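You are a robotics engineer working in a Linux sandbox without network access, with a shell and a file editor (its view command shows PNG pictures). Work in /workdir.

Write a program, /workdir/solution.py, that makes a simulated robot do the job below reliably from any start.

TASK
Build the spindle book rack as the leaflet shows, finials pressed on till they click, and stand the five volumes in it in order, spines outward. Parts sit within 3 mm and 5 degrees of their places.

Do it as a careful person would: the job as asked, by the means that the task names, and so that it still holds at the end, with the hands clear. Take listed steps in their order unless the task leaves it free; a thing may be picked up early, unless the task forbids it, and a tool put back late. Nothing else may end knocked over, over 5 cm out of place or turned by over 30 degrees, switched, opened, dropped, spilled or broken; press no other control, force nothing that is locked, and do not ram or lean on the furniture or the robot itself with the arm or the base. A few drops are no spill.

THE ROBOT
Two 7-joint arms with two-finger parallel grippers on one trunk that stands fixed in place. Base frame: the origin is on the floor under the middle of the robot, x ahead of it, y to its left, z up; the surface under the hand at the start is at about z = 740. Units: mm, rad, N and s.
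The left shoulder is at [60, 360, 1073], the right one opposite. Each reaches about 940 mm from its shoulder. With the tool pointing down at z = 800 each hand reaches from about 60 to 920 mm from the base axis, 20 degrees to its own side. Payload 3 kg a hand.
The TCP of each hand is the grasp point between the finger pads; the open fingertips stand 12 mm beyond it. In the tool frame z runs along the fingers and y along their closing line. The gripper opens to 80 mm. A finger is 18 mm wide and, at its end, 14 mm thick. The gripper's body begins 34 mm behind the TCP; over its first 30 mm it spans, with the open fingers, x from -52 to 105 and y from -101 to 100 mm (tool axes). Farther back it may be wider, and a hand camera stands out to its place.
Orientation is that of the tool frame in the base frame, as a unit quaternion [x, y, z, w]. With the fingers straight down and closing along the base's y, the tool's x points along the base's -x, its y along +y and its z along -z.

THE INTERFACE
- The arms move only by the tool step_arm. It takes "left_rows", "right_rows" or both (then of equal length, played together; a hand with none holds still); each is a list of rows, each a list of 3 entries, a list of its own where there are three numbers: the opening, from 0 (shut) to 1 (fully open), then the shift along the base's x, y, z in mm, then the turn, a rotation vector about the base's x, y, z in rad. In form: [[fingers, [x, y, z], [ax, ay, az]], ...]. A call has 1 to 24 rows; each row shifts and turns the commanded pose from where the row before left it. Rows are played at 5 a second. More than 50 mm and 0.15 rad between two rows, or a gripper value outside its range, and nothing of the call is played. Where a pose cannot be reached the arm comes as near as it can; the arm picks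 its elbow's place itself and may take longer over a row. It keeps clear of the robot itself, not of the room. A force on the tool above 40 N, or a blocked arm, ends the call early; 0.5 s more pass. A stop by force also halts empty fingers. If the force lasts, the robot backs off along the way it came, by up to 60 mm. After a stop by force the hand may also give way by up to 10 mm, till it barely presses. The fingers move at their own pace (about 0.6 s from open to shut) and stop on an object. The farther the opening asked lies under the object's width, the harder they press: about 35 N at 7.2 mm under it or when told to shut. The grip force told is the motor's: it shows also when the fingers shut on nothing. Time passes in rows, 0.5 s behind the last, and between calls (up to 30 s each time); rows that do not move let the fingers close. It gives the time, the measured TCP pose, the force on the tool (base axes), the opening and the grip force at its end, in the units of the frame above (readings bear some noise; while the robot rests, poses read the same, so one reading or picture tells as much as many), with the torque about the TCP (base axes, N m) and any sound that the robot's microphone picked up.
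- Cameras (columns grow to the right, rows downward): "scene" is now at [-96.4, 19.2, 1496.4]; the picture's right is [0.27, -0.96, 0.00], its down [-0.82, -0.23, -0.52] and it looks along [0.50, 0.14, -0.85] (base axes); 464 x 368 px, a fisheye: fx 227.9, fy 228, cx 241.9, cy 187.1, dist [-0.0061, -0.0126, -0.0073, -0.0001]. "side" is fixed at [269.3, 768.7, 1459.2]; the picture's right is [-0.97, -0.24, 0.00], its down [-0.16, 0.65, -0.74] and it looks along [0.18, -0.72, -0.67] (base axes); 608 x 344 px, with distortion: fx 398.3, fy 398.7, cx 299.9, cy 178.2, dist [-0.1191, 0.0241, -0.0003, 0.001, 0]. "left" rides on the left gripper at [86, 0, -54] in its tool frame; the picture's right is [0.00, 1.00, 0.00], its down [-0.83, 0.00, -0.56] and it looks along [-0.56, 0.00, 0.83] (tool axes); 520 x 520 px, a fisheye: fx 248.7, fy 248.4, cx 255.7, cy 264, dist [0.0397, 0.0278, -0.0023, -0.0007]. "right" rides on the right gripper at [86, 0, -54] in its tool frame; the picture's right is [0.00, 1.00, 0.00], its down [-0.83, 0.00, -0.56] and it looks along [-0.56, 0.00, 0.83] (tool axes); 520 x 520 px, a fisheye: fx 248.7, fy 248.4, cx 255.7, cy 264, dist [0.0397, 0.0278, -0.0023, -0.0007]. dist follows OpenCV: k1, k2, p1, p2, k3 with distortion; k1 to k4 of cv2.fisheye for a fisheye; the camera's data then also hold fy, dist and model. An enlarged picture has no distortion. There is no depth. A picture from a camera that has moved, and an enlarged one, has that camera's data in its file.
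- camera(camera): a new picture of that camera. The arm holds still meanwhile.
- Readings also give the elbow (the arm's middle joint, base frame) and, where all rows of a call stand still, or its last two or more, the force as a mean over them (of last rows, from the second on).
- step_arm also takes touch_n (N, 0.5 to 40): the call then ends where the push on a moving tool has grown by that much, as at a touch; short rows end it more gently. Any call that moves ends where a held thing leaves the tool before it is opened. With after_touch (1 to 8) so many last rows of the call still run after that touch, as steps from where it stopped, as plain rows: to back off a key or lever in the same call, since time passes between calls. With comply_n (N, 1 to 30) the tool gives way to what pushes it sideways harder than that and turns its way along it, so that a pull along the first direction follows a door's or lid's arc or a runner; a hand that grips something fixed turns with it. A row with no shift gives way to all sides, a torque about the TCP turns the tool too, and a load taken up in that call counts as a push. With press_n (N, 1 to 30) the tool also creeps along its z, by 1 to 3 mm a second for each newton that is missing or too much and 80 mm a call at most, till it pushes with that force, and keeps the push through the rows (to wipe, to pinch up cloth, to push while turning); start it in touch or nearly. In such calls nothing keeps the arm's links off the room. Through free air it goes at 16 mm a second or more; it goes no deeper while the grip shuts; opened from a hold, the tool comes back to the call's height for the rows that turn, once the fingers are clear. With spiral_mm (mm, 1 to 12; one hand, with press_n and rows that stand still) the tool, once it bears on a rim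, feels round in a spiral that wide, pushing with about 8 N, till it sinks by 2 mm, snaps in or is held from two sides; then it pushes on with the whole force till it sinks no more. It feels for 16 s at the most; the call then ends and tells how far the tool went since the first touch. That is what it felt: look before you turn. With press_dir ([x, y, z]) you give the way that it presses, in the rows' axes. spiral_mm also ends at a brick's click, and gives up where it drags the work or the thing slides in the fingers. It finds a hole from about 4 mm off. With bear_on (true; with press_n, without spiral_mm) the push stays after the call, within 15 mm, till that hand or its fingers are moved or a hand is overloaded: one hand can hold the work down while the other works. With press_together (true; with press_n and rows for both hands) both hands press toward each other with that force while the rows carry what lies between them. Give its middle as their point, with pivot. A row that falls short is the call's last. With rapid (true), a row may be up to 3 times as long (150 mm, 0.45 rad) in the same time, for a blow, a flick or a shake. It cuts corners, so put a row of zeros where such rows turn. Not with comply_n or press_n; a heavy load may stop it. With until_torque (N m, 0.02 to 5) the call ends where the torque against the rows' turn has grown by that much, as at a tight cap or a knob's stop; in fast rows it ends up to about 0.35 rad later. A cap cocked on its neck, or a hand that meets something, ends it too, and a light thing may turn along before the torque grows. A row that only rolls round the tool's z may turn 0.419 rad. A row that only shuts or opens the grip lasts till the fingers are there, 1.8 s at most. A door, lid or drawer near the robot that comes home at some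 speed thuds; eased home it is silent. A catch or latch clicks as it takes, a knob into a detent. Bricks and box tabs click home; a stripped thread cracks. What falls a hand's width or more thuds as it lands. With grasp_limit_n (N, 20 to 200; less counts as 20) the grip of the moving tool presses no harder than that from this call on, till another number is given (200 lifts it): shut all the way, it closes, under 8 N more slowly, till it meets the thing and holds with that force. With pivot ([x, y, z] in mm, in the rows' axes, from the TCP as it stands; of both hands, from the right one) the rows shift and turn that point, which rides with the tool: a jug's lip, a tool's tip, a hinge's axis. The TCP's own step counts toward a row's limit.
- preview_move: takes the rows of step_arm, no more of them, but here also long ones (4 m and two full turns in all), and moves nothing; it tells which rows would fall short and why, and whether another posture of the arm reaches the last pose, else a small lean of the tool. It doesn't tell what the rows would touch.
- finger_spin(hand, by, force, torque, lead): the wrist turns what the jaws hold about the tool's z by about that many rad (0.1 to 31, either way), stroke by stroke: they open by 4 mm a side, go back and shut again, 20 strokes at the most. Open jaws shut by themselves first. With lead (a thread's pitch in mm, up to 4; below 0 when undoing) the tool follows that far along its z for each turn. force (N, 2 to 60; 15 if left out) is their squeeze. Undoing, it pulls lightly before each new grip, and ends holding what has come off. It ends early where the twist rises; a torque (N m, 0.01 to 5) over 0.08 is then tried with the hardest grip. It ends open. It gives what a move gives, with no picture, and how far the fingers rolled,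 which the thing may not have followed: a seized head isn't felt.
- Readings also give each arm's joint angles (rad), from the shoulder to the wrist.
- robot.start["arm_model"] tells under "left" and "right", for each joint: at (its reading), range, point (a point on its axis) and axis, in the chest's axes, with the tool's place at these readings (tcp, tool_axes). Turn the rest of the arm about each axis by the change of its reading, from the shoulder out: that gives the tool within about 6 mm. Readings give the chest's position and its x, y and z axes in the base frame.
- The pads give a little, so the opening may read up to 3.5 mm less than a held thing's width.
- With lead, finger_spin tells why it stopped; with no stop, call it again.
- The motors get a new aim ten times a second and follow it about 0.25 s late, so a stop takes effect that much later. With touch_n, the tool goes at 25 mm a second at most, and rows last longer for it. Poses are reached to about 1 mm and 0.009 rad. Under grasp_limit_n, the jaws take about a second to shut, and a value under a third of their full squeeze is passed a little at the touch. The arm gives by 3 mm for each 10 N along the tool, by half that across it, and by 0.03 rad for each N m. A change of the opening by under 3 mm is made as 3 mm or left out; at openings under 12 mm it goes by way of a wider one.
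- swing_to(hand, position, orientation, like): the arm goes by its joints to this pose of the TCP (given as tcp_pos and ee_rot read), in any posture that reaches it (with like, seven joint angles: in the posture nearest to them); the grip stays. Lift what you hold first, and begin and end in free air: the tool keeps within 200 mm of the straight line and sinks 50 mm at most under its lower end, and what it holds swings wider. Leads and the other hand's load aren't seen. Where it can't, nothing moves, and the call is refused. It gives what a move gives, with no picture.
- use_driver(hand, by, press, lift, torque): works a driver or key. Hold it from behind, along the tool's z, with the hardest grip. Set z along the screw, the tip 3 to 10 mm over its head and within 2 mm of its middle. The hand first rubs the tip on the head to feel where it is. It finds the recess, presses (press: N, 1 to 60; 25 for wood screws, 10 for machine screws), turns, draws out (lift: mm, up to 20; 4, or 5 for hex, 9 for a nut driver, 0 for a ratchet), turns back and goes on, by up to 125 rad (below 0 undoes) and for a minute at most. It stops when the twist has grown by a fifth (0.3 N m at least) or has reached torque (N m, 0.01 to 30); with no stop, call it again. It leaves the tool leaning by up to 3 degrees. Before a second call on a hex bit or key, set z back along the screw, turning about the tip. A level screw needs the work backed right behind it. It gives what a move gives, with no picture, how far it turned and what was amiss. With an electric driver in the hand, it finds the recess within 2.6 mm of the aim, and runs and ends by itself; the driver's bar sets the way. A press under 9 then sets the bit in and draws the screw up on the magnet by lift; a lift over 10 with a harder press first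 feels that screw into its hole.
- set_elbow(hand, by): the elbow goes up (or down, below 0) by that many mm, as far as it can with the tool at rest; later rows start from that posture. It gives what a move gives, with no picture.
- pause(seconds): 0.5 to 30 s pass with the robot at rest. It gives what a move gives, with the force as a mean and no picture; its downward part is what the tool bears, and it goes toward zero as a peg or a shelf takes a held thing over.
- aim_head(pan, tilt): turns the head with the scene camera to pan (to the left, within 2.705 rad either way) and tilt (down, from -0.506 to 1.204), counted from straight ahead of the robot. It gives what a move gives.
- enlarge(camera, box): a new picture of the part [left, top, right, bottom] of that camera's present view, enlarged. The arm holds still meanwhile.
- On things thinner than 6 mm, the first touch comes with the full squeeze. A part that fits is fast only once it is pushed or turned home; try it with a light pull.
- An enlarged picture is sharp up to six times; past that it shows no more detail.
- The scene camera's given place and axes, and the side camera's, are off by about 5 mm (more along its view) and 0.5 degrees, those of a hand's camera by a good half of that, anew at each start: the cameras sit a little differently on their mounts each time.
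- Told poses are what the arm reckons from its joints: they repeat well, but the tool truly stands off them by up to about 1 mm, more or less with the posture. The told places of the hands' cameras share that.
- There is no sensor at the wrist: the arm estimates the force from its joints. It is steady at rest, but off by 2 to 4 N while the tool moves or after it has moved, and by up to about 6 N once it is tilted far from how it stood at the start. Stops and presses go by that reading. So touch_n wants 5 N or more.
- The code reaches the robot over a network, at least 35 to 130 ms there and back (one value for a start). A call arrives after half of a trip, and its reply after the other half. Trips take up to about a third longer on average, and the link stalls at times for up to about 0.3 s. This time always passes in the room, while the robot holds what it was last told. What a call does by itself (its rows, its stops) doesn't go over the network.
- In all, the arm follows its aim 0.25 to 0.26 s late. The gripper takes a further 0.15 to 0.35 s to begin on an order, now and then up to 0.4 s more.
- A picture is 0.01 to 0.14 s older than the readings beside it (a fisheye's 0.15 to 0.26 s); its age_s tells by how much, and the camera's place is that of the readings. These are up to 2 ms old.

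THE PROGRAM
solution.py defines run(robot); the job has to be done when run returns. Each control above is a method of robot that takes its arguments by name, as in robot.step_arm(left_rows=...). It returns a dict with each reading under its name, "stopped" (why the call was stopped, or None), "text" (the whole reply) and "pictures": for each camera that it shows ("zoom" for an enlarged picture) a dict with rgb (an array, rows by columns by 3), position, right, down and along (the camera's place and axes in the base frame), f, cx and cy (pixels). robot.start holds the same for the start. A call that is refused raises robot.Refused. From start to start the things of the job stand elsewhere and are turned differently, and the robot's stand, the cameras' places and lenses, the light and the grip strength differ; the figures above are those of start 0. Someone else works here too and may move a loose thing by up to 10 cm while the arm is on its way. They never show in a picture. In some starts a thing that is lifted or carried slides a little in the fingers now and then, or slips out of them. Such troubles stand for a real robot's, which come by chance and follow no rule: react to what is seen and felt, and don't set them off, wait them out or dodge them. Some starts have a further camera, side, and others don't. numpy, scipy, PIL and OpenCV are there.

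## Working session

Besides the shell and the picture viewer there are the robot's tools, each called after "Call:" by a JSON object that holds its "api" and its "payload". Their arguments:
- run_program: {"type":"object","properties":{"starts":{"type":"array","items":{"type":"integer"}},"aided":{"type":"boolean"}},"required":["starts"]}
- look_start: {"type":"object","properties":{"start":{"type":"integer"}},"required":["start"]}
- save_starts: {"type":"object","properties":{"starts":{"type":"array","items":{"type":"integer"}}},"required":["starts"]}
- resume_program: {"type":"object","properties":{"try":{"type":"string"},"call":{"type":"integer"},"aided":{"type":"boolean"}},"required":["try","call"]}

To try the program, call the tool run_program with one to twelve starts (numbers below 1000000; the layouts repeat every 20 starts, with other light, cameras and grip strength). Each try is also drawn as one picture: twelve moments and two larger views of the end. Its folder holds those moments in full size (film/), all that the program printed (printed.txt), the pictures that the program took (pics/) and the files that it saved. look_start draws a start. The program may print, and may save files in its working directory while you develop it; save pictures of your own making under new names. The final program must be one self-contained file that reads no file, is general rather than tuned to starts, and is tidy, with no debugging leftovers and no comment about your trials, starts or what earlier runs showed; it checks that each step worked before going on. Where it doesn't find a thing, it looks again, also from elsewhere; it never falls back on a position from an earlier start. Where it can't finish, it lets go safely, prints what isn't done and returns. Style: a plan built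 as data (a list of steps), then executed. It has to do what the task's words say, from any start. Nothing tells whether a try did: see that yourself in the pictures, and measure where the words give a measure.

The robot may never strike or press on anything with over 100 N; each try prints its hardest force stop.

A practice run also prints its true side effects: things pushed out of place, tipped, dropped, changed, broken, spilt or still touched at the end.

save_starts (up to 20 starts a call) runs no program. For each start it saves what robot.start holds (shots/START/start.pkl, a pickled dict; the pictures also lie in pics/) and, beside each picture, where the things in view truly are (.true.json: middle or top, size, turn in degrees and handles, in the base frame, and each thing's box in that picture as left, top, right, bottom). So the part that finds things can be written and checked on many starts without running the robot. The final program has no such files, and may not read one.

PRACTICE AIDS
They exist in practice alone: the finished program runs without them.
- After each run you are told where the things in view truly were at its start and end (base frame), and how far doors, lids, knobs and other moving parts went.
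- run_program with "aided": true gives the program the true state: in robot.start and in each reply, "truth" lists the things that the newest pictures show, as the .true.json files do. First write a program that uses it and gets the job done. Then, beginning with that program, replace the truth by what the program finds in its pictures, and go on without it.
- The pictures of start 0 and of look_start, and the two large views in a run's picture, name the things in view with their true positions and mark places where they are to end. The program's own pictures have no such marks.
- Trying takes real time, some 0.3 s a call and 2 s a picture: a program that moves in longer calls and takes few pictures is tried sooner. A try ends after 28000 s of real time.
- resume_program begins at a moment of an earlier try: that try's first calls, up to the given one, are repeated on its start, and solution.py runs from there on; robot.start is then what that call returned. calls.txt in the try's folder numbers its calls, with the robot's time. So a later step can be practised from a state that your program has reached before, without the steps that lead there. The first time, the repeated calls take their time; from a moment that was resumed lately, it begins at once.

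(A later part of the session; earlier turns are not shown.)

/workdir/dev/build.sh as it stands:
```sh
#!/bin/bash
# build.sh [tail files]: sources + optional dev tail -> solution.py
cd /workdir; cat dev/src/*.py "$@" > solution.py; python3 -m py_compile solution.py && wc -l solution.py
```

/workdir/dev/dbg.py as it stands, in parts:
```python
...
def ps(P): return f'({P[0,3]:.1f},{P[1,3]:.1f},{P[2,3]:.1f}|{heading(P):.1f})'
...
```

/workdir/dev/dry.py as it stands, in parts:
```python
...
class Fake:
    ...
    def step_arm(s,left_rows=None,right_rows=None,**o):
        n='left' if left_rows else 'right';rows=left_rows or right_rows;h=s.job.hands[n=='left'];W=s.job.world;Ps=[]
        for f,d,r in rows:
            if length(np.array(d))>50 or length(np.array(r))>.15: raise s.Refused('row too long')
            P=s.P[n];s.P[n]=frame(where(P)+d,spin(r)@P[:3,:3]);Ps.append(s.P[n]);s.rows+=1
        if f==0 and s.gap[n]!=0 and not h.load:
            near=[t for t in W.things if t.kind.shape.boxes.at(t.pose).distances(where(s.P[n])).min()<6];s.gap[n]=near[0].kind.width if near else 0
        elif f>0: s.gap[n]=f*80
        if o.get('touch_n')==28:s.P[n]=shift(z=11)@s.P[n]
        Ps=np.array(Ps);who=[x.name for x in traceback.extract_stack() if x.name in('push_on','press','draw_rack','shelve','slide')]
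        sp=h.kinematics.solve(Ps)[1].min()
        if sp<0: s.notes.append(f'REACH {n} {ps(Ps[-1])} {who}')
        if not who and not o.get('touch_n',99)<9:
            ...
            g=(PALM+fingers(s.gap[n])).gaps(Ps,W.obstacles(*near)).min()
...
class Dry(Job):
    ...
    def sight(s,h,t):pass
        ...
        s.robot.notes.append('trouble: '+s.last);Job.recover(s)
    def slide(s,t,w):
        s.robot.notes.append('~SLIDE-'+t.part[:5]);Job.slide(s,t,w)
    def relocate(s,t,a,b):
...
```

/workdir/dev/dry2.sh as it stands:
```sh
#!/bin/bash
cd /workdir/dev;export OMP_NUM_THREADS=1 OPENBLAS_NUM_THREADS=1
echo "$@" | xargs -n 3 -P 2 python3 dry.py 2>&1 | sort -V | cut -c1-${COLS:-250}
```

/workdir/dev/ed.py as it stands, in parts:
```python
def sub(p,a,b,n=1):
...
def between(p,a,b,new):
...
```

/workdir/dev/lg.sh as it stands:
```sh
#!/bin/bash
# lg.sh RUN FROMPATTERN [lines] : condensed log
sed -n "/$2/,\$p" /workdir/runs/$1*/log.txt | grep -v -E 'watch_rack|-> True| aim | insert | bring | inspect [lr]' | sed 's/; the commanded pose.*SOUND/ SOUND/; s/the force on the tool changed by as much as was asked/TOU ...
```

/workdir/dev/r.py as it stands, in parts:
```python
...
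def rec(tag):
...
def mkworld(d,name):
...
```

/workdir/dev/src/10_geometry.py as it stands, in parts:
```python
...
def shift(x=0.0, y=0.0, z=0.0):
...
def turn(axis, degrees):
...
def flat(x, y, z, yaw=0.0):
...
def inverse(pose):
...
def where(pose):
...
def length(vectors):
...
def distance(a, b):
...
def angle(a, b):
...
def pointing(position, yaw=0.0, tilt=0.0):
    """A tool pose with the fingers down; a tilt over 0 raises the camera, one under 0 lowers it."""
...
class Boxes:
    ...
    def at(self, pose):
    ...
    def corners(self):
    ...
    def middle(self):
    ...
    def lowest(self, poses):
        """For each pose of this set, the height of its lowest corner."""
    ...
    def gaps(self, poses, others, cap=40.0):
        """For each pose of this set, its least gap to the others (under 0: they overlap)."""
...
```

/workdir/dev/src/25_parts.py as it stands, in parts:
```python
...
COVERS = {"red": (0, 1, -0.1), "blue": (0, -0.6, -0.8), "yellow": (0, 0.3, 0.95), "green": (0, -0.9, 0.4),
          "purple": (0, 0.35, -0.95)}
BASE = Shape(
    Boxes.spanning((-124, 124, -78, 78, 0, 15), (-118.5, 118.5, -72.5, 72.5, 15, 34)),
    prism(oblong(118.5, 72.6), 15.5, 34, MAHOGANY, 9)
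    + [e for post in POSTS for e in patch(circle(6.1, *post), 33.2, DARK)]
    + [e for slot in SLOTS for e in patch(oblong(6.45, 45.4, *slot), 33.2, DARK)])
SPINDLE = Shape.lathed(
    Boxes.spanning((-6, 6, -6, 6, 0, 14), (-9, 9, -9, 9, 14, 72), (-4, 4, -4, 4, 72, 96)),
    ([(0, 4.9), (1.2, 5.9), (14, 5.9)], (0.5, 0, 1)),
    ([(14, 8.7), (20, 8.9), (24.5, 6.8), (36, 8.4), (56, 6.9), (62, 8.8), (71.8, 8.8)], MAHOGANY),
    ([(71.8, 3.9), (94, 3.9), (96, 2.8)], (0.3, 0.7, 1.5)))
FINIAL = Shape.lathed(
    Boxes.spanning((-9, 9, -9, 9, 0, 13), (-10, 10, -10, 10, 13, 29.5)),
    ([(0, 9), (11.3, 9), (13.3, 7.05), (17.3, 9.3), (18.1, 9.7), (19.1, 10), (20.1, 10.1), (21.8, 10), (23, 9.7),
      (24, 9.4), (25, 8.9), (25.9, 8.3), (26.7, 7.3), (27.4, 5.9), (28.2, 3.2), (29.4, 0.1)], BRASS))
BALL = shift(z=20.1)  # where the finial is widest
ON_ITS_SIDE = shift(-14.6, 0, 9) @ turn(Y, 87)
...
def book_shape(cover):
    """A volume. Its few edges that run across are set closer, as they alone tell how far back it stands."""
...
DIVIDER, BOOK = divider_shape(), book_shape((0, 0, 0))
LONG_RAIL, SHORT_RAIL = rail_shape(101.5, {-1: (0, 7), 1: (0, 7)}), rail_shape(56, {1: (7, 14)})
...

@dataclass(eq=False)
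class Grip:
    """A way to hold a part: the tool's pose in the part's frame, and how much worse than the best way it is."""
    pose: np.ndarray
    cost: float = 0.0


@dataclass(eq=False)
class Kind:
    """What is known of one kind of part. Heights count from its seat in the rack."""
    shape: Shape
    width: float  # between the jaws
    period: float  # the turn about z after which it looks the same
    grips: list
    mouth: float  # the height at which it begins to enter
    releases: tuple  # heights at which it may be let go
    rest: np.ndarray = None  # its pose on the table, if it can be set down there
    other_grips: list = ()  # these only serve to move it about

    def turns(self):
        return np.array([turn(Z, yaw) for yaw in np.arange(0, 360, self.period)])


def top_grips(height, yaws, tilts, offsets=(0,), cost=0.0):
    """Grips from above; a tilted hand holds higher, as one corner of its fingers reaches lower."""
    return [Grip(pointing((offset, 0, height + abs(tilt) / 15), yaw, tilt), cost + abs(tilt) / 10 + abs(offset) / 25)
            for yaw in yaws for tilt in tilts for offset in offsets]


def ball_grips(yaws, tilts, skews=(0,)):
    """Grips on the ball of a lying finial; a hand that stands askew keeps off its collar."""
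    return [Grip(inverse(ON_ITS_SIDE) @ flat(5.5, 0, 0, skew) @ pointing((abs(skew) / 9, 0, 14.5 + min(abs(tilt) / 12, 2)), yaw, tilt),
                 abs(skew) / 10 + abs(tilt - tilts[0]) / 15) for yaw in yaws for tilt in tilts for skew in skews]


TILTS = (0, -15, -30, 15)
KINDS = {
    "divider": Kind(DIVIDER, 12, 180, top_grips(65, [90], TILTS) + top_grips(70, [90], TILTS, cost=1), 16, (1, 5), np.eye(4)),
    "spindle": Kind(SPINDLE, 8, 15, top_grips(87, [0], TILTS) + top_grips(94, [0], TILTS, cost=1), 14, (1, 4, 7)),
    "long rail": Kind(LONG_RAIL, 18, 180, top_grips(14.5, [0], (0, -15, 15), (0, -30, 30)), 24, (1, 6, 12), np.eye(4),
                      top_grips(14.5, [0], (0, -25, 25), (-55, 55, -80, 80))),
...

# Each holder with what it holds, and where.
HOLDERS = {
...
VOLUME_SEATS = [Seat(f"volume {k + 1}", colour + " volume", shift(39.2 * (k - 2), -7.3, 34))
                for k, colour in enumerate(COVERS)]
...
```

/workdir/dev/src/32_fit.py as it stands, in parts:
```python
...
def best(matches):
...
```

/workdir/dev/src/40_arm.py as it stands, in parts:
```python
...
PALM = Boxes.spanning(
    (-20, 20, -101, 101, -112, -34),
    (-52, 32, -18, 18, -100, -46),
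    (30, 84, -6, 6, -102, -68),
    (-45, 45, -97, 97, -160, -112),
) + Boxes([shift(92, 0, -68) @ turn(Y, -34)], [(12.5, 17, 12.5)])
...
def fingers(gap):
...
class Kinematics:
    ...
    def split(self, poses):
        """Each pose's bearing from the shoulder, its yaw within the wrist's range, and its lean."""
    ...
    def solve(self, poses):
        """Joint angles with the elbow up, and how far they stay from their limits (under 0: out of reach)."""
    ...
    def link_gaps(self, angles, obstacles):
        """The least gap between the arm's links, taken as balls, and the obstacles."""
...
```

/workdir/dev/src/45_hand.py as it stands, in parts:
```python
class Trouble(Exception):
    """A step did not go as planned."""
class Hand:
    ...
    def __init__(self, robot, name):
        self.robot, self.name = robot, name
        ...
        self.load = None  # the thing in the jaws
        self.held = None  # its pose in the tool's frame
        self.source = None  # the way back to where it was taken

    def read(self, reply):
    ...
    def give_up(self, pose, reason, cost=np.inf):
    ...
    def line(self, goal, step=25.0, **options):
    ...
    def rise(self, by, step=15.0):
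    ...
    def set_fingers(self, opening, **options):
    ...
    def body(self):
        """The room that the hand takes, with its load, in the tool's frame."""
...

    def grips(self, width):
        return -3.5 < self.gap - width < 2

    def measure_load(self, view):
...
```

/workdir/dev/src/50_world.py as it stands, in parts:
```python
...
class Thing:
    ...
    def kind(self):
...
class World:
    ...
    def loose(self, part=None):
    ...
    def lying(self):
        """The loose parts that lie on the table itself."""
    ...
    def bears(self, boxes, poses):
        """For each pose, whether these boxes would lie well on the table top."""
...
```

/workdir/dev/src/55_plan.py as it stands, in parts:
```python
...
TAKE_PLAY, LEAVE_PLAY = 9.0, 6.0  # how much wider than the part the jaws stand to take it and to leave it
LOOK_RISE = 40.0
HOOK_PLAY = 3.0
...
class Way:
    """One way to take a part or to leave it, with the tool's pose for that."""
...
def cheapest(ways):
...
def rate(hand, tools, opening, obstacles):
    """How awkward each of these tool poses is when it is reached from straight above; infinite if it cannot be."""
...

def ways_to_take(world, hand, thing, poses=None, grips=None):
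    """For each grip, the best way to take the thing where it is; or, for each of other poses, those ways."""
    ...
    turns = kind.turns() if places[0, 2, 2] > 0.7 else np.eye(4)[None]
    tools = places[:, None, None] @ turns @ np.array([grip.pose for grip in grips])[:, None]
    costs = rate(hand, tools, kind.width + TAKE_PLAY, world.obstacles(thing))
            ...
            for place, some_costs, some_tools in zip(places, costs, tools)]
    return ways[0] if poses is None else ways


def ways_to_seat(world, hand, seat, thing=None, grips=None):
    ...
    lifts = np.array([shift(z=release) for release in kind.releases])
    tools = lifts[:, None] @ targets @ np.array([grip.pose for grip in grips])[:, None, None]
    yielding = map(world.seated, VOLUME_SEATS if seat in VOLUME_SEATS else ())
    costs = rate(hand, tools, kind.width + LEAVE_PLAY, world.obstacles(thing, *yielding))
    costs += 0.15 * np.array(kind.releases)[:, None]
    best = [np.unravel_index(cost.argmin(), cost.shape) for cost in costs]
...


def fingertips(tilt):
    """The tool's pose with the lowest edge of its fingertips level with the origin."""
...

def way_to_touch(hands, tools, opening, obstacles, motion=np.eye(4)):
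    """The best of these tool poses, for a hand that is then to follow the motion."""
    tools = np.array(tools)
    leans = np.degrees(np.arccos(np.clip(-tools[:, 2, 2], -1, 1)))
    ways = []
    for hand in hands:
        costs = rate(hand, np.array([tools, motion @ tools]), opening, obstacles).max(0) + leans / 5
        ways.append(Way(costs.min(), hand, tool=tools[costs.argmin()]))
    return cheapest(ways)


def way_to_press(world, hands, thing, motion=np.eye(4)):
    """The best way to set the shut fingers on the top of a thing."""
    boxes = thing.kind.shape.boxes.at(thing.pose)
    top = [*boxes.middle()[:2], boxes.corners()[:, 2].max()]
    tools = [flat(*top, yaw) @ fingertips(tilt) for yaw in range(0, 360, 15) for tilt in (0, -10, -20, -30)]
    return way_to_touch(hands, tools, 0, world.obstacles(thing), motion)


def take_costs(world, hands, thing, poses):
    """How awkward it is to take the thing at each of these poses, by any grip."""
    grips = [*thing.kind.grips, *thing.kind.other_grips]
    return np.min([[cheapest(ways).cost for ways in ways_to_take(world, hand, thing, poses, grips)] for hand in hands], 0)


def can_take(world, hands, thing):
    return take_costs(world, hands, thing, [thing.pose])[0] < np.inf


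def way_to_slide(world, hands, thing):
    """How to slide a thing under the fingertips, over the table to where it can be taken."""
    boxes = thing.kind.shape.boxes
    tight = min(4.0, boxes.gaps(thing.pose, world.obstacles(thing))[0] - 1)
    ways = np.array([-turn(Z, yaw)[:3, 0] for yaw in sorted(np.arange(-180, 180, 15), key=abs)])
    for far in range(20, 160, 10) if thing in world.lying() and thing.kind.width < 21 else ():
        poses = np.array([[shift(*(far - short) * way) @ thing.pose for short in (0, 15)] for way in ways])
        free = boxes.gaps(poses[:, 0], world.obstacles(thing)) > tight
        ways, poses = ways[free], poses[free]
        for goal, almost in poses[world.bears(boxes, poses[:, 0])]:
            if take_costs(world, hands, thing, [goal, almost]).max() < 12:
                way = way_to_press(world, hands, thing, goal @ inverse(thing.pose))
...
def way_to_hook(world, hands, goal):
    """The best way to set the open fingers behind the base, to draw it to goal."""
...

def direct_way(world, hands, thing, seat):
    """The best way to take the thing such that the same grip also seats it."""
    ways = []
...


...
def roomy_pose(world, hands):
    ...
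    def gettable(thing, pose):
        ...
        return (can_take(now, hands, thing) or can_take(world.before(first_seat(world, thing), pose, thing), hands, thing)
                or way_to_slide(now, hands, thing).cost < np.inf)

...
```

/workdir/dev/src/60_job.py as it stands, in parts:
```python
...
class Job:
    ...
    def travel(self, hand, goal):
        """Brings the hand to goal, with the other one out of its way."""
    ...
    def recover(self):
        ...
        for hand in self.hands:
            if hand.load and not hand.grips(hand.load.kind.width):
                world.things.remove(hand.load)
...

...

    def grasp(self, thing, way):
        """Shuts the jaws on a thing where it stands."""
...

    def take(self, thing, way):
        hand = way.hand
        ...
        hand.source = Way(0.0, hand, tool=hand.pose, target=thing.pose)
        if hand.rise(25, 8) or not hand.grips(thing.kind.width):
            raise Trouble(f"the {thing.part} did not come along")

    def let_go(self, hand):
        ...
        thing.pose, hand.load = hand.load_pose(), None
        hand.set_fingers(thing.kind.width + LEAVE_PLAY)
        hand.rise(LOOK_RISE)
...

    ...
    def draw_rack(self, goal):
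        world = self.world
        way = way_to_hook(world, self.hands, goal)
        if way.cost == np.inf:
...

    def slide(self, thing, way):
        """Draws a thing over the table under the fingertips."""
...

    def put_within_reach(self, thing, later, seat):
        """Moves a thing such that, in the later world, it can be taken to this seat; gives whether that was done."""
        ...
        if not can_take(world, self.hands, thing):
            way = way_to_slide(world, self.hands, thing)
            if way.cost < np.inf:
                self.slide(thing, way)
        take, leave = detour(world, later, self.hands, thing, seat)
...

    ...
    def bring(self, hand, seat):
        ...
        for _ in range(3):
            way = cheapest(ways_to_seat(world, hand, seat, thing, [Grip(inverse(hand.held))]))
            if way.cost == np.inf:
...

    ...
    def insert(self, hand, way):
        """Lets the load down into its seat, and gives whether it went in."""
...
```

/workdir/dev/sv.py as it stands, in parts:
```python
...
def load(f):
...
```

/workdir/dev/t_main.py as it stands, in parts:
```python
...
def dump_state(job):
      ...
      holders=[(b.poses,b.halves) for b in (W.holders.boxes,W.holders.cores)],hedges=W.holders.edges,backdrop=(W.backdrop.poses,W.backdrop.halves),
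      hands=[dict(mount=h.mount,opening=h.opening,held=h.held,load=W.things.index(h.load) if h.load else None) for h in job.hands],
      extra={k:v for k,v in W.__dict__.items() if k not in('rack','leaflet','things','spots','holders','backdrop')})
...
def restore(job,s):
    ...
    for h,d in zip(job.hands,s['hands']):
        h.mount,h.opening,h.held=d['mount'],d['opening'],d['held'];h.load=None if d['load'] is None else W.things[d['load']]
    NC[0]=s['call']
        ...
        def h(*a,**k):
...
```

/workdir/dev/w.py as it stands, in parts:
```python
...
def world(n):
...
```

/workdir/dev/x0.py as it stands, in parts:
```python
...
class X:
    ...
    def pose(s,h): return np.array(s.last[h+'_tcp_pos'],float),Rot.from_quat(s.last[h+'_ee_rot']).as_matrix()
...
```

View /workdir/tmp/o.png

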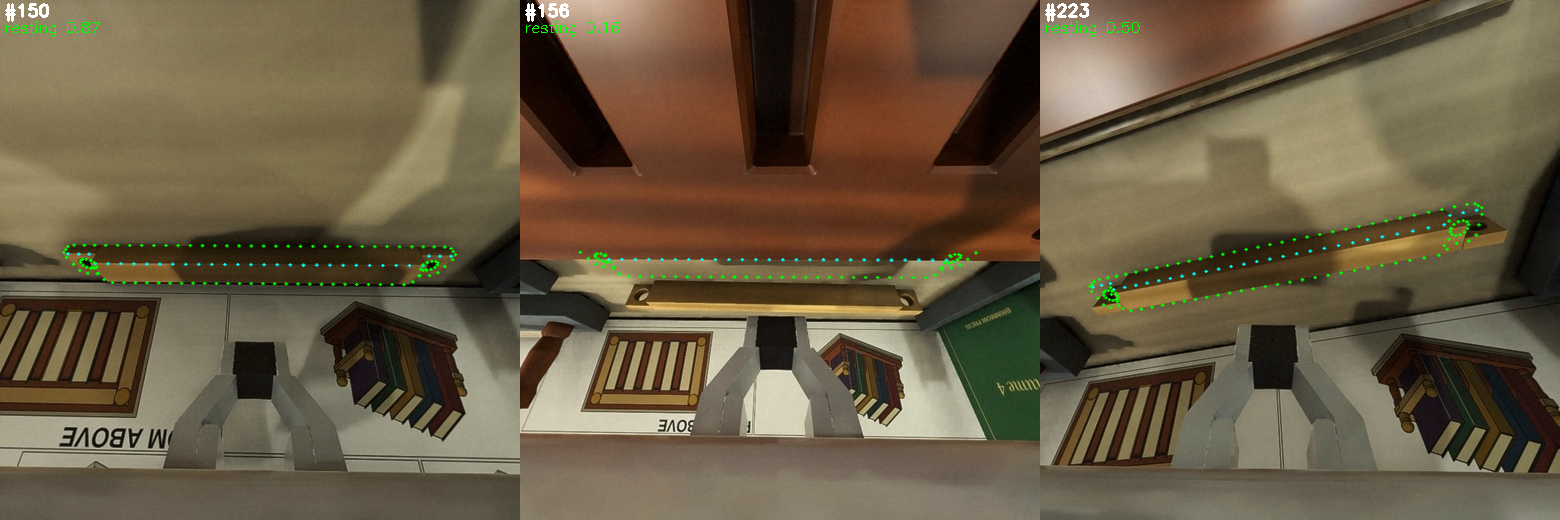

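```bash
cd /workdir && dev/lg.sh 040_start118 'install volume 2' 26 200; echo; dev/lg.sh 040_start118 'install back rail' 14 200; echo; dev/lg.sh 040_start112 'install back rail' 30 200; echo; dev/lg.sh 040_start116 'install front left finial' 10 200
```

```text
#833 install volume 2
 #833 grasp blue volume(576.4,232.0,746.0|-90.0) Way[left c3.2 [576.0, 232.0, 886.0] yaw0 lean[0.0, 0.0] rel0.0]
  resting @839 s0.91 d[-0.6, 0.8, -0.6] r[0.0, 0.0, 0.0]
  -> None gap23.8 
   #843 step_arm {} STOP stopped in row 5 (left hand): the held thing left the tool SOUND None 
 !! the blue volume did not come along
#843 recover
 #844 look_round
   #849 lift_elbow left (159.0,720.5,1019.9|-105.0) q [-0.7, -0.6, -0.6] -> [-1.0, -0.5, -0.3] plan [-1.3, -0.5, 0.0] 0.4
   #855 lift_elbow right (624.4,-2.2,999.5|179.9) q [-0.1, 0.6, 0.9] -> [0.1, 0.5, 0.5] plan [0.6, 0.4, 0.0] 0.3
   #858 swing_back right (624.4,-2.2,999.3|179.9) q [0.1, 0.5, 0.5] -> [0.6, 0.4, 0.0] plan [0.6, 0.4, 0.0] 1.0
   #883 lift_elbow right (159.9,-719.6,1019.9|104.8) q [-0.6, -0.6, -0.6] -> [-1.0, -0.5, -0.3] plan [-1.3, -0.5, 0.0] 1.2
   #889 lift_elbow left (623.9,39.1,1000.2|179.8) q [-0.0, 0.4, 0.6] -> [0.1, 0.4, 0.4] plan [0.5, 0.4, -0.0] 0.2
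#901 install volume 2
 #901 grasp blue volume(576.2,232.1,746.0|-90.4) Way[left c3.2 [576.0, 232.0, 886.0] yaw-0 lean[0.0, 0.0] rel0.0]
  resting @906 s0.93 d[-0.4, 1.3, -0.5] r[0.0, 0.0, 0.3]
  -> None gap23.8 
   #910 step_arm {} STOP stopped in row 5 (left hand): the held thing left the tool SOUND None 
 !! the blue volume did not come along
#910 recover
 #911 look_round
   #921 lift_elbow right (623.8,-2.2,999.7|-179.8) q [0.1, 0.5, 0.6] -> [0.3, 0.4, 0.3] plan [0.6, 0.4, 0.0] 0.6
   #955 lift_elbow left (514.8,108.5,1000.0|-179.9) q [-0.0, 0.0, 0.5] -> [-0.0, 0.0, 0.5] plan [0.5, 0.0, 0.0] 0.0
   #958 swing_back left (514.8,108.5,1000.0|-179.9) q [-0.0, 0.0, 0.5] -> [-0.0, 0.0, 0.5] plan [0.5, 0.0, 0.0] 0.0
#966 install volume 2
 #966 grasp blue volume(576.8,231.9,746.0|-90.6) Way[left c3.2 [577.0, 232.0, 886.0] yaw-1 lean[0.0, 0.0] rel0.0]

#345 install back rail
 #345 detour long rail(530.0,-61.6,740.0|84.6) back rail
  -> (Way[right c4.3 [525.0, -116.0, 754.0] yaw85 lean[0.0, 0.0] rel0.0],Way[right c3.4 [505.0, -490.0, 754.0] yaw0 lean[0.0, 0.0] rel0.0])  
 #345 relocate long rail(530.0,-61.6,740.0|84.6) Way[right c4.3 [525.0, -116.0, 754.0] yaw85 lean[0.0, 0.0] rel0.0] Way[right c3.4 [505.0, -490.0, 754.0] yaw0 lean[0.0, 0.0] rel0.0]
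  #345 grasp long rail(530.0,-61.6,740.0|84.6) Way[right c4.3 [525.0, -116.0, 754.0] yaw85 lean[0.0, 0.0] rel0.0]
   resting @351 s0.13 d[1.1, 3.7, -0.0] r[0.0, 0.0, -4.0]
   !! the long rail is not where it was
  !! the long rail is not where it was
 !! the long rail is not where it was
#351 recover
 #351 look_round
   #378 lift_elbow right (403.6,-131.5,1000.5|179.9) q [-0.0, -0.4, 0.6] -> [0.2, -0.3, 0.4] plan [0.6, -0.3, 0.0] 0.2
#398 install back rail
 #398 slide long rail(508.8,-16.1,740.0|80.5) Way[right c5.8 [507.0, -16.0, 767.0] yaw0 lean[0.0, -10.0] rel0.0]

#332 install back rail
 #332 grasp long rail(559.8,-462.0,740.3|-0.3) Way[right c12.8 [590.0, -462.0, 756.0] yaw-0 lean[0.0, -15.0] rel0.0]
  resting @338 s0.84 d[0.3, -0.3, 0.3] r[0.0, 0.0, -0.0]
  -> None gap17.4 
   #344 step_arm {} STOP stopped in row 7 (right hand): the held thing left the tool SOUND thud heard: thud
stopped in row 7 (right hand
  !! the right hand was stopped on its way
 !! the right hand was stopped on its way
#344 recover
 #345 look_round
#391 install back rail
 #391 grasp long rail(587.9,-463.1,740.0|13.9) Way[right c13.1 [617.0, -456.0, 756.0] yaw14 lean[0.0, -15.0] rel0.0]
  resting @399 s0.78 d[1.7, 1.1, 0.7] r[0.0, 0.0, -0.0]
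  -> None gap17.4 
   #405 step_arm {} STOP stopped in row 6 (right hand): the held thing left the tool SOUND None 
  !! the right hand was stopped on its way
 !! the right hand was stopped on its way
#405 recover
 #406 look_round
   #436 lift_elbow right (160.3,-719.7,1019.7|104.8) q [-0.6, -0.6, -0.7] -> [-0.9, -0.5, -0.4] plan [-1.3, -0.5, -0.0] 1.0
#453 install back rail
 #453 grasp long rail(616.8,-468.9,740.0|9.8) Way[right c17.4 [587.0, -474.0, 756.0] yaw10 lean[0.0, 15.0] rel0.0]
  resting @461 s0.01 d[0.4, 0.1, 0.0] r[0.0, 0.0, -0.8]
  !! the long rail is not where it was
 !! the long rail is not where it was
#461 recover
 #461 look_round
   #489 lift_elbow right (414.5,-86.1,1000.0|179.9) q [0.1, -0.2, 0.5] -> [0.1, -0.2, 0.5] plan [0.7, -0.2, -0.0] 0.0
   #492 swing_back right (414.5,-86.1,1000.0|179.9) q [0.1, -0.2, 0.5] -> [0.6, -0.2, 0.0] plan [0.7, -0.2, -0.0] 0.3
   #496 lift_elbow right (159.7,-720.4,1019.6|104.8) q [-0.5, -0.7, -0.8] -> [-0.8, -0.5, -0.5] plan [-1.3, -0.5, -0.0] 0.7

#556 install front left finial
 #556 detour finial(558.2,-413.7,749.0|-145.9) front left finial
  -> (Way[right c1.3 [542.0, -425.0, 754.0] yaw34 lean[0.0, -0.0] rel0.0],Way[right c1.5 [495.0, -97.0, 754.0] yaw-30 lean[0.0, -0.0] rel0.0])  
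 #556 relocate finial(558.2,-413.7,749.0|-145.9) Way[right c1.3 [542.0, -425.0, 754.0] yaw34 lean[0.0, -0.0] rel0.0] Way[right c1.5 [495.0, -97.0, 754.0] yaw-30 lean[0.0, -0.0] rel0.0]
  #556 grasp finial(558.2,-413.7,749.0|-145.9) Way[right c1.3 [542.0, -425.0, 754.0] yaw34 lean[0.0, -0.0] rel0.0]
   #561 lift_elbow left (159.9,719.3,1020.6|-105.3) q [-0.2, -0.9, -1.0] -> [-0.9, -0.5, -0.4] plan [-1.3, -0.5, 0.0] 0.4
   resting @566 s0.63 d[0.0, -0.4, 0.5] r[0.3, 0.0, -0.0]
   -> None gap18.2 
  #570 set_down Way[right c1.5 [495.0, -97.0, 754.0] yaw-30 lean[0.0, -0.0] rel0.0]
   #572 step_arm {} STOP stopped in row 16 (right hand): the held thing left the tool SOUND thud heard: thud
```

```bash
cd /workdir && for d in runs/0*; do [ -f $d/log.txt ] && awk -v d=$(basename $d) '/^#[0-9]+ [a-z_]+/{step=$0} /grasp /{g=$1; gw=$3} /held thing left/{print d, step, "| grasp", g, gw, "| at", $1, $7,$8, (index($0,"thud")?"thud":"")}' $d/log.txt; done | cut -c1-150; ls runs | wc -l; for d in runs/03[79]* runs/040*; do echo -n "$(basename $d) "; grep -E '^ *load @' $d/log.txt | python3 -c "
import sys,re
o=[]
for l in sys.stdin:
    m=re.search(r'@(\d+) s([\d.]+) d\[(.*?)\]',l);v=[float(x) for x in m[3].split(',')]
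    if abs(v[2])>2.5:o.append(f'@{m[1]}:{v[2]}')
print(*o)"; done
```

```text
017_start42 #59 install divider 1 | grasp #59 divider(674.0,-48.7,746.0|92.8) | at #70 row 5 
017_start42 #59 install divider 1 | grasp #59 divider(674.0,-48.7,746.0|92.8) | at !! get there 
017_start42 #59 install divider 1 | grasp #59 divider(674.0,-48.7,746.0|92.8) | at !! get there 
037_start100 #193 install divider 3 | grasp #193 divider(476.0,-206.3,746.0|89.5) | at #205 row 16 thud
039_start108 #375 install back rail | grasp #375 long | at #385 row 4 
040_start112 #332 install back rail | grasp #332 long | at #344 row 7 thud
040_start112 #391 install back rail | grasp #391 long | at #405 row 6 
040_start116 #556 install front left finial | grasp #556 finial(558.2,-413.7,749.0|-145.9) | at #572 row 16 thud
040_start118 #833 install volume 2 | grasp #833 blue | at #843 row 5 
040_start118 #901 install volume 2 | grasp #901 blue | at #910 row 5 
040_start118 #1043 install volume 4 | grasp #1043 green | at #1053 row 5 
040_start118 #1110 install volume 4 | grasp #1110 green | at #1119 row 5 
67
037_start100 
037_start101 @593:3.1
037_start102 @396:-8.5
037_start103 
039_start104 
039_start105 
039_start106 @396:-2.6
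039_start107 
039_start108 
039_start109 
039_start110 
039_start111 @254:4.1 @257:2.6 @264:-3.5
040_start112 @314:-14.8
040_start113 @856:-3.0
040_start114 
040_start115 
040_start116 
040_start117 
040_start118 @275:-2.7
040_start119 
```

```bash
cd /workdir/dev && rm -rf ../tmp/src_bak2 && cp -r src ../tmp/src_bak2 && cat ed.py | head -20 && python3 - <<'E'
from ed import *
between('25','@dataclass(eq=False)\nclass Grip','# Each holder with','''@dataclass(eq=False)
class Grip:
    """A way to hold a part: the tool's pose in the part's frame, and the width between the jaws."""
    pose: np.ndarray
    width: float
    cost: float = 0.0  # how much worse than the best way it is


@dataclass(eq=False)
class Kind:
    """What is known of one kind of part. Heights count from its seat in the rack."""
    shape: Shape
    period: float  # the turn about z after which it looks the same
    grips: list
    mouth: float  # the height at which it begins to enter
    releases: tuple  # heights at which it may be let go
    rest: np.ndarray = None  # its pose on the table, if it can be set down there
    other_grips: list = ()  # these only serve to move it about

    def turns(self):
        return np.array([turn(Z, yaw) for yaw in np.arange(0, 360, self.period)])


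def top_grips(width, height, yaws, tilts, offsets=(0,), cost=0.0):
    """Grips from above; a tilted hand holds higher, as one corner of its fingers reaches lower."""
    return [Grip(pointing((offset, 0, height + abs(tilt) / 15), yaw, tilt), width, cost + abs(tilt) / 10 + abs(offset) / 25)
            for yaw in yaws for tilt in tilts for offset in offsets]


def low_grips(rest, width, spot, yaws, tilts, cost=0.0):
    """Grips on a part in this rest, over a spot of the table, with the fingertips just off it. The first tilt is best."""
    return [Grip(inverse(rest) @ pointing((*spot[:2], 14.5 + min(abs(tilt) / 12, 2)), yaw, tilt), width,
                 cost + abs(tilt - tilts[0]) / 15) for yaw in yaws for tilt in tilts]


def finial_grips(tilts):
    """Grips on a lying finial from all sides: on its ball, keeping off the collar, or from its ball to its foot."""
    grips, centre = [], where(ON_ITS_SIDE @ BALL)
    for skew in (0, -20, 20, -40, 40):
        along = turn(Z, skew)[:3, 0]
        grips += low_grips(ON_ITS_SIDE, 20, centre + along * abs(skew) / 9, (skew, skew + 180), tilts, abs(skew) / 10)
        ball, foot = centre + 9.7 * along, where(ON_ITS_SIDE) - 9 * np.sign(skew) * Y
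        grips += low_grips(ON_ITS_SIDE, round((ball - foot) @ along), (ball + foot) / 2, (skew - 90, skew + 90), tilts, 4)
    return grips


TILTS = (0, -15, -30, 15)
KINDS = {
    "divider": Kind(DIVIDER, 180, top_grips(12, 65, [90], TILTS) + top_grips(12, 70, [90], TILTS, cost=1), 16, (1, 5), np.eye(4)),
    "spindle": Kind(SPINDLE, 15, top_grips(8, 87, [0], TILTS) + top_grips(8, 94, [0], TILTS, cost=1), 14, (1, 4, 7)),
    "long rail": Kind(LONG_RAIL, 180, top_grips(18, 14.5, [0], (0, -15, 15), (0, -30, 30)), 24, (1, 6, 12), np.eye(4),
                      top_grips(18, 14.5, [0], (0, -25, 25), (-55, 55, -80, 80))),
    "short rail": Kind(SHORT_RAIL, 360, top_grips(18, 14.5, [0, 180], (0, -15, 15), (0, -20, 20)), 17, (1, 6, 11),
                       np.eye(4), top_grips(18, 14.5, [0, 180], (0, -25, 25), (-38, 38, -54, 54))),
    "finial": Kind(FINIAL, 15, low_grips(ON_ITS_SIDE, 20, where(ON_ITS_SIDE @ BALL), [0], (48, 54, 42)), 10, (0,),
                   ON_ITS_SIDE, finial_grips((0, -18, -30, 22))),
    **{colour + " volume": Kind(book_shape(cover), 360, top_grips(24, 140, [90, -90], TILTS), 60, (1,), np.eye(4))
       for colour, cover in COVERS.items()},
}

''')
sub('45','''        self.held = None  # its pose in the tool's frame
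''','''        self.held = None  # its pose in the tool's frame
        self.width = 0.0  # of what the jaws were last shut on
''')
sub('45','''    def grips(self, width):
        return -3.5 < self.gap - width < 2
''','''    def grips(self):
        return -3.5 < self.gap - self.width < 2
''')
sub('55','''def ways_to_take(''','''def rate_grips(hand, grips, places, play, obstacles):
    """The tool's pose for each grip on a part at each of the places, and how awkward it is."""
    tools = np.array([places @ grip.pose for grip in grips])
    costs, widths = np.zeros(tools.shape[:-2]), np.array([grip.width for grip in grips])
    for width in set(widths):
        costs[widths == width] = rate(hand, tools[widths == width], min(width + play, 80), obstacles)
    return tools, costs


def ways_to_take(''')
between('55','''    tools = places[:, None, None] @ turns''','''    return ways[0] if poses''','''    tools, costs = rate_grips(hand, grips, places[:, None] @ turns, TAKE_PLAY, world.obstacles(thing))
    ways = [[Way(cost.min() + grip.cost, hand, grip, tool[cost.argmin()], place)
             for grip, cost, tool in zip(grips, costs[:, k], tools[:, k])] for k, place in enumerate(places)]
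''')
between('55','''    tools = lifts[:, None] @ targets''','''    costs += 0.15''','''    yielding = map(world.seated, VOLUME_SEATS if seat in VOLUME_SEATS else ())
    tools, costs = rate_grips(hand, grips, lifts[:, None] @ targets, LEAVE_PLAY, world.obstacles(thing, *yielding))
''')
between('55','def way_to_touch','def direct_way','''def way_to_touch(hands, tools, opening, obstacles, motion=np.eye(4)):
    """The best of these tool poses, for a hand that is then to follow the motion."""
    tools = np.array(tools)
    leans = np.degrees(np.arccos(np.clip(-tools[:, 2, 2], -1, 1)))
    ways = []
    for hand in hands:
        costs = rate(hand, np.array([tools, motion @ tools]), opening, obstacles).max(0) + leans / 5
        ways.append(Way(costs.min(), hand, Grip(np.eye(4), opening), tools[costs.argmin()]))
    return cheapest(ways)


def way_to_press(world, hands, thing):
    """The best way to set the shut fingers on the top of a thing."""
    boxes = thing.kind.shape.boxes.at(thing.pose)
    top = [*boxes.middle()[:2], boxes.corners()[:, 2].max()]
    tools = [flat(*top, yaw) @ fingertips(tilt) for yaw in range(0, 360, 15) for tilt in (0, -10, -20, -30)]
    return way_to_touch(hands, tools, 0, world.obstacles(thing))


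def hooks(edge, depth, play):
    """Tool poses with the fingers that deep behind an edge, whose x points away from the thing, and leaning over it."""
    return [edge @ flat(play + depth * np.tan(lean) + 9 * np.cos(lean), 0, -depth, yaw) @ fingertips(sign * np.degrees(lean))
            for yaw, sign in ((0, -1), (180, 1)) for lean in np.radians(range(0, 51, 5))]


def top_edges(thing):
    """A frame on each upper edge of the box round a thing, with x outward, and the edge's length."""
    axis = min(thing.pose[:3, :3].T, key=lambda axis: abs(axis[2]))
    for yaw in range(0, 360, 90):
        facing = turn(Z, np.degrees(np.arctan2(axis[1], axis[0])) + yaw)
        x, y, z = thing.kind.shape.boxes.at(inverse(facing) @ thing.pose).corners().T
        yield facing @ shift(x.max(), (y.max() + y.min()) / 2, z.max()), np.ptp(y)


def take_costs(world, hands, thing, poses):
    """How awkward it is to take the thing at each of these poses, by any grip."""
    grips = [*thing.kind.grips, *thing.kind.other_grips]
    return np.min([[cheapest(ways).cost for ways in ways_to_take(world, hand, thing, poses, grips)] for hand in hands], 0)


def can_take(world, hands, thing):
    return take_costs(world, hands, thing, [thing.pose])[0] < np.inf


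def way_to_push(world, hands, thing):
    """How to push a thing over the table to where it can be taken."""
    boxes, obstacles = thing.kind.shape.boxes, world.obstacles(thing)
    tight = min(4.0, boxes.gaps(thing.pose, obstacles)[0] - 1)
    ways = []
    for edge, span in top_edges(thing) if thing in world.lying() else ():
        goals = np.array([shift(*-far * edge[:3, 0]) @ thing.pose for far in range(10, 170, 10)])
        goals = goals[np.minimum.accumulate(boxes.gaps(goals, obstacles)) > tight]
        good = world.bears(boxes, goals) & (take_costs(world, hands, thing, goals) < 12) if len(goals) else []
        goal = next((goal for goal, before, there in zip(goals[1:], good, good[1:]) if before and there), None)
        for depth, play in ((10, 3), (6, 1.5), (3, 0)) if goal is not None else ():
            way = way_to_touch(hands, hooks(edge, depth, play), float(np.clip(span - 40, 0, 80)), obstacles,
                               goal @ inverse(thing.pose))
            way.cost, way.target = way.cost + distance(goal, thing.pose) / 20 + 30 / depth, goal
            ways.append(way)
    return cheapest(ways)


def far_side(rack):
    """The rack's frame, turned such that its y points away from the robot."""
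    return rack if rack[0, 1] > 0 else rack @ turn(Z, 180)


def way_to_draw(world, hands, goal):
    """The best way to set the open fingers behind the base, to draw it to goal."""
    tools = hooks(far_side(world.rack) @ flat(0, 72.6, 34, 90), 13, HOOK_PLAY)
    return way_to_touch(hands, tools, 80, world.obstacles(BASE), goal @ inverse(world.rack))


''')
sub('55','or way_to_slide(now','or way_to_push(now')
sub('60','way_to_hook(','way_to_draw(')
sub('60','not hand.grips(hand.load.kind.width)','not hand.grips()')
between('60','    def grasp(self','    def take(self','''    def approach(self, thing, way, opening):
        """Brings the hand close over a thing, and gives the way's tool pose for where the thing is then seen."""
        hand, planned = way.hand, thing.pose
        hand.set_fingers(opening)
        self.travel(hand, shift(z=LOOK_RISE) @ way.tool)
        self.sight(hand, thing)
        tool = thing.pose @ inverse(planned) @ way.tool
        if distance(tool, way.tool) > 5 or angle(tool, way.tool) > 12:
            raise Trouble(f"the {thing.part} lies otherwise than it did")
        hand.line(shift(z=25) @ tool)
        return tool

    def grasp(self, thing, way):
        """Shuts the jaws on a thing where it stands."""
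        hand = way.hand
        tool = self.approach(thing, way, way.grip.width + TAKE_PLAY)
        if hand.line(tool, 8, touch_n=8):
            hand.give_up(tool, f"the fingers met something on their way to the {thing.part}", 3)
        hand.width = way.grip.width
        hand.set_fingers(0)
        if not hand.grips():
            hand.give_up(tool, f"the jaws missed the {thing.part}", 3)

''')
sub('60','not hand.grips(thing.kind.width)','not hand.grips()')
sub('60','thing.kind.width + LEAVE_PLAY','hand.width + LEAVE_PLAY')
between('60','    def slide(self','    def put_within_reach','''    def push(self, thing, way):
        """Pushes a thing over the table with the fingers behind it."""
        hand, motion = way.hand, way.target @ inverse(thing.pose)
        tool = self.approach(thing, way, way.grip.width)
        hand.line(tool, 3, touch_n=6)
        if hand.pose[2, 3] > tool[2, 3] + 2.5:
            hand.give_up(tool, f"the fingers did not get behind the {thing.part}", 3)
        start = hand.pose
        hand.line(motion @ start, 8, touch_n=15)
        thing.pose = shift(*where(hand.pose)[:2] - where(start)[:2]) @ thing.pose
        hand.rise(LOOK_RISE)
        self.sight(hand, thing)

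''')
sub('60','''way = way_to_slide(world, self.hands, thing)
            if way.cost < np.inf:
                self.slide(thing, way)''','''way = way_to_push(world, self.hands, thing)
            if way.cost < np.inf:
                self.push(thing, way)''')
sub('60','Grip(inverse(hand.held))','Grip(inverse(hand.held), hand.width)')
E
sed -i "s/def slide(s,t,w)/def push(s,t,w)/; s/~SLIDE-/~PUSH-/; s/Job.slide(/Job.push(/; s/'shelve','slide')/'shelve','push')/; s/near\[0\].kind.width if near else 0/h.width if near else 0/" dry.py
sed -i "s/opening=h.opening,held/width=h.width,opening=h.opening,held/; s/h.mount,h.opening,h.held=/h.width=d.get('width',0);h.mount,h.opening,h.held=/" t_main.py
grep -n "kind.width\|\.width" src/*.py | cut -c1-140; head -c 600 w.py; cd .. && dev/build.sh && time dev/dry2.sh 040_start112 040_start115 040_start116 040_start118 040_start113 040_start114
```

```text
def sub(p,a,b,n=1):
    import glob
    p=p if '/' in p else glob.glob(f'/workdir/dev/src/{p}*')[0]
    s=open(p).read();assert s.count(a)>=1,(p,a);open(p,'w').write(s.replace(a,b) if n==0 else s.replace(a,b,n))
def between(p,a,b,new):
    import glob
    p=p if '/' in p else glob.glob(f'/workdir/dev/src/{p}*')[0]
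    s=open(p).read();i=s.index(a);j=s.index(b,i) if b else len(s);open(p,'w').write(s[:i]+new+s[j:])
src/45_hand.py:23:        self.width = 0.0  # of what the jaws were last shut on
src/45_hand.py:119:        return -3.5 < self.gap - self.width < 2
src/55_plan.py:54:    costs, widths = np.zeros(tools.shape[:-2]), np.array([grip.width for grip in grips])
src/60_job.py:166:        tool = self.approach(thing, way, way.grip.width + TAKE_PLAY)
src/60_job.py:169:        hand.width = way.grip.width
src/60_job.py:187:        hand.set_fingers(hand.width + LEAVE_PLAY)
src/60_job.py:257:        tool = self.approach(thing, way, way.grip.width)
src/60_job.py:325:            way = cheapest(ways_to_seat(world, hand, seat, thing, [Grip(inverse(hand.held), hand.width)]))
# offline worlds built from truth
from d import *
WS=pickle.load(open('/workdir/tmp/worlds.pkl','rb'))
class Rob: pass
def world(n):
    w=WS[n];r=Rob();r.start=w['start'];hands=[Hand(r,'right'),Hand(r,'left')];W=World();d=w
    W.rack=tp(T(d,'rack base')[0])
    for t in w['truth']:
        if t['name'] in KINDS:W.things.append(Thing(t['name'],tp(t)@turn(Z,90 if t['name']=='short rail' else 0)))
    W.things.append(Thing('purple volume',W.loose('blue volume')[0].pose@shift(-66)))
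    def ground(ts,yaw):
        c=np.mean([where(t.pose) for t in ts],0);return flat(c[0],c[1],740,heading(ts[0].p1977 solution.py
040_start112 ok 22s drawn 0 ~long  ~finia
040_start113 ok 34s drawn 31 ~short ~short ~finia
040_start114 ok 30s drawn 21 ~finia ~finia ~finia
040_start115 ok 101s drawn 192 ~short ~finia ~PUSH-long  ~long  ~finia
040_start116 FAIL fit front right finial: the finial cannot be got at 36s drawn 21 ~long  ~short ~finia trouble: the finial cannot be got at
040_start118 ok 27s drawn 11 ~long 
real	2m39.988s
user	4m2.173s
sys	0m1.489s
```

```bash
cd /workdir/dev && cat > ../tmp/c.py <<'E'
import sys;sys.path.insert(0,'/workdir/dev')
from r import *
d=rec('040_start116');W,hands=mkworld(d,15);th=W.loose('finial')[0];h=hands[0];print(ps(th.pose))
obs=W.obstacles(th)
for g in finial_grips((0,-18,-30,22,40)):
    T=th.pose@g.pose;_,yaw,lean=h.kinematics.split(T);body=PALM+fingers(g.width+9)
    gaps=body.gaps(T,obs)[0]
    if gaps>-8:
        a,sp=h.kinematics.solve(np.array([T,shift(z=140)@T]))
        print(f'w{g.width} yaw{yaw:.0f} lean{np.degrees(lean).round()[:2]} low{body.lowest(T):.1f} gap{gaps:.1f} spare',sp.round(2),'links',h.kinematics.link_gaps(a,obs).round(),a[0].round(1))
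E
python3 ../tmp/c.py
```

```text
(888.0,-308.2,749.0|-141.8)
w20 yaw218 lean[ 0. 22.] low741.8 gap-7.6 spare [-1. -1.] links [64. 64.] [-0.3  1.2  0.5  1.1 -0.3  0.6 -3.6]
w20 yaw218 lean[ 0. 40.] low741.5 gap0.8 spare [-1. -1.] links [ 57. 104.] [-0.6  1.4  0.9  1.2 -0.7  0.3 -3.6]
w20 yaw38 lean[  0. -18.] low741.8 gap-7.0 spare [0.4  0.54] links [55. 55.] [ 0.   1.2  0.   1.   0.3  0.7 -0.8]
w20 yaw38 lean[  0. -30.] low741.6 gap-4.8 spare [0.55 0.71] links [83. 83.] [-0.   1.2  0.1  1.2  0.6  0.5 -1.2]
w20 yaw198 lean[-0. 40.] low741.5 gap0.8 spare [ 0. -1.] links [ 43. 124.] [-0.2  1.2  0.3  1.4  0.  -0.  -3.6]
w20 yaw18 lean[ -0. -18.] low741.8 gap-7.5 spare [0.5  0.63] links [58. 66.] [ 0.   1.2  0.   1.1  0.1  0.6 -0.4]
w20 yaw18 lean[  0. -30.] low741.6 gap-0.7 spare [0.59 0.82] links [ 75. 100.] [ 0.   1.1  0.1  1.3  0.4  0.2 -0.6]
```

```bash
cd /workdir && ls runs/040_start116 runs/040_start116/film | head -30; python3 - <<'E'
import cv2,numpy as np,glob
a=cv2.imread(sorted(glob.glob('/workdir/shots/16/pics/*scene.png'))[0]);a=cv2.resize(a,None,fx=2,fy=2,interpolation=cv2.INTER_CUBIC)
import sys;sys.path.insert(0,'dev')
from r import *
d=rec('040_start116');vs=[x for x in d['views'] if x['hand']=='right' and 690<x['call']<712]
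print([(x['call'],where(x['tool']).round()) for x in vs])
b=min(vs,key=lambda x:length(where(x['tool'])[:2]-(700,-330)))
b=cv2.resize(d['V'][b['call']].lens['rgb'][:,:,::-1],(736,736),interpolation=cv2.INTER_CUBIC)
cv2.imwrite('tmp/o.png',np.hstack([a,b]))
E
```

```text
runs/040_start116:
calls.txt
film
film.png
log.txt
pics
printed.txt
rec.pkl
solution.py

runs/040_start116/film:
00_0s.png
01_39s.png
02_89s.png
03_157s.png
04_228s.png
05_353s.png
06_485s.png
07_743s.png
08_871s.png
09_1022s.png
10_1262s.png
11_1369s.png
[(693, array([ 676., -471., 1000.])), (697, array([ 496., -452., 1000.])), (701, array([ 456., -181., 1000.]))]
```

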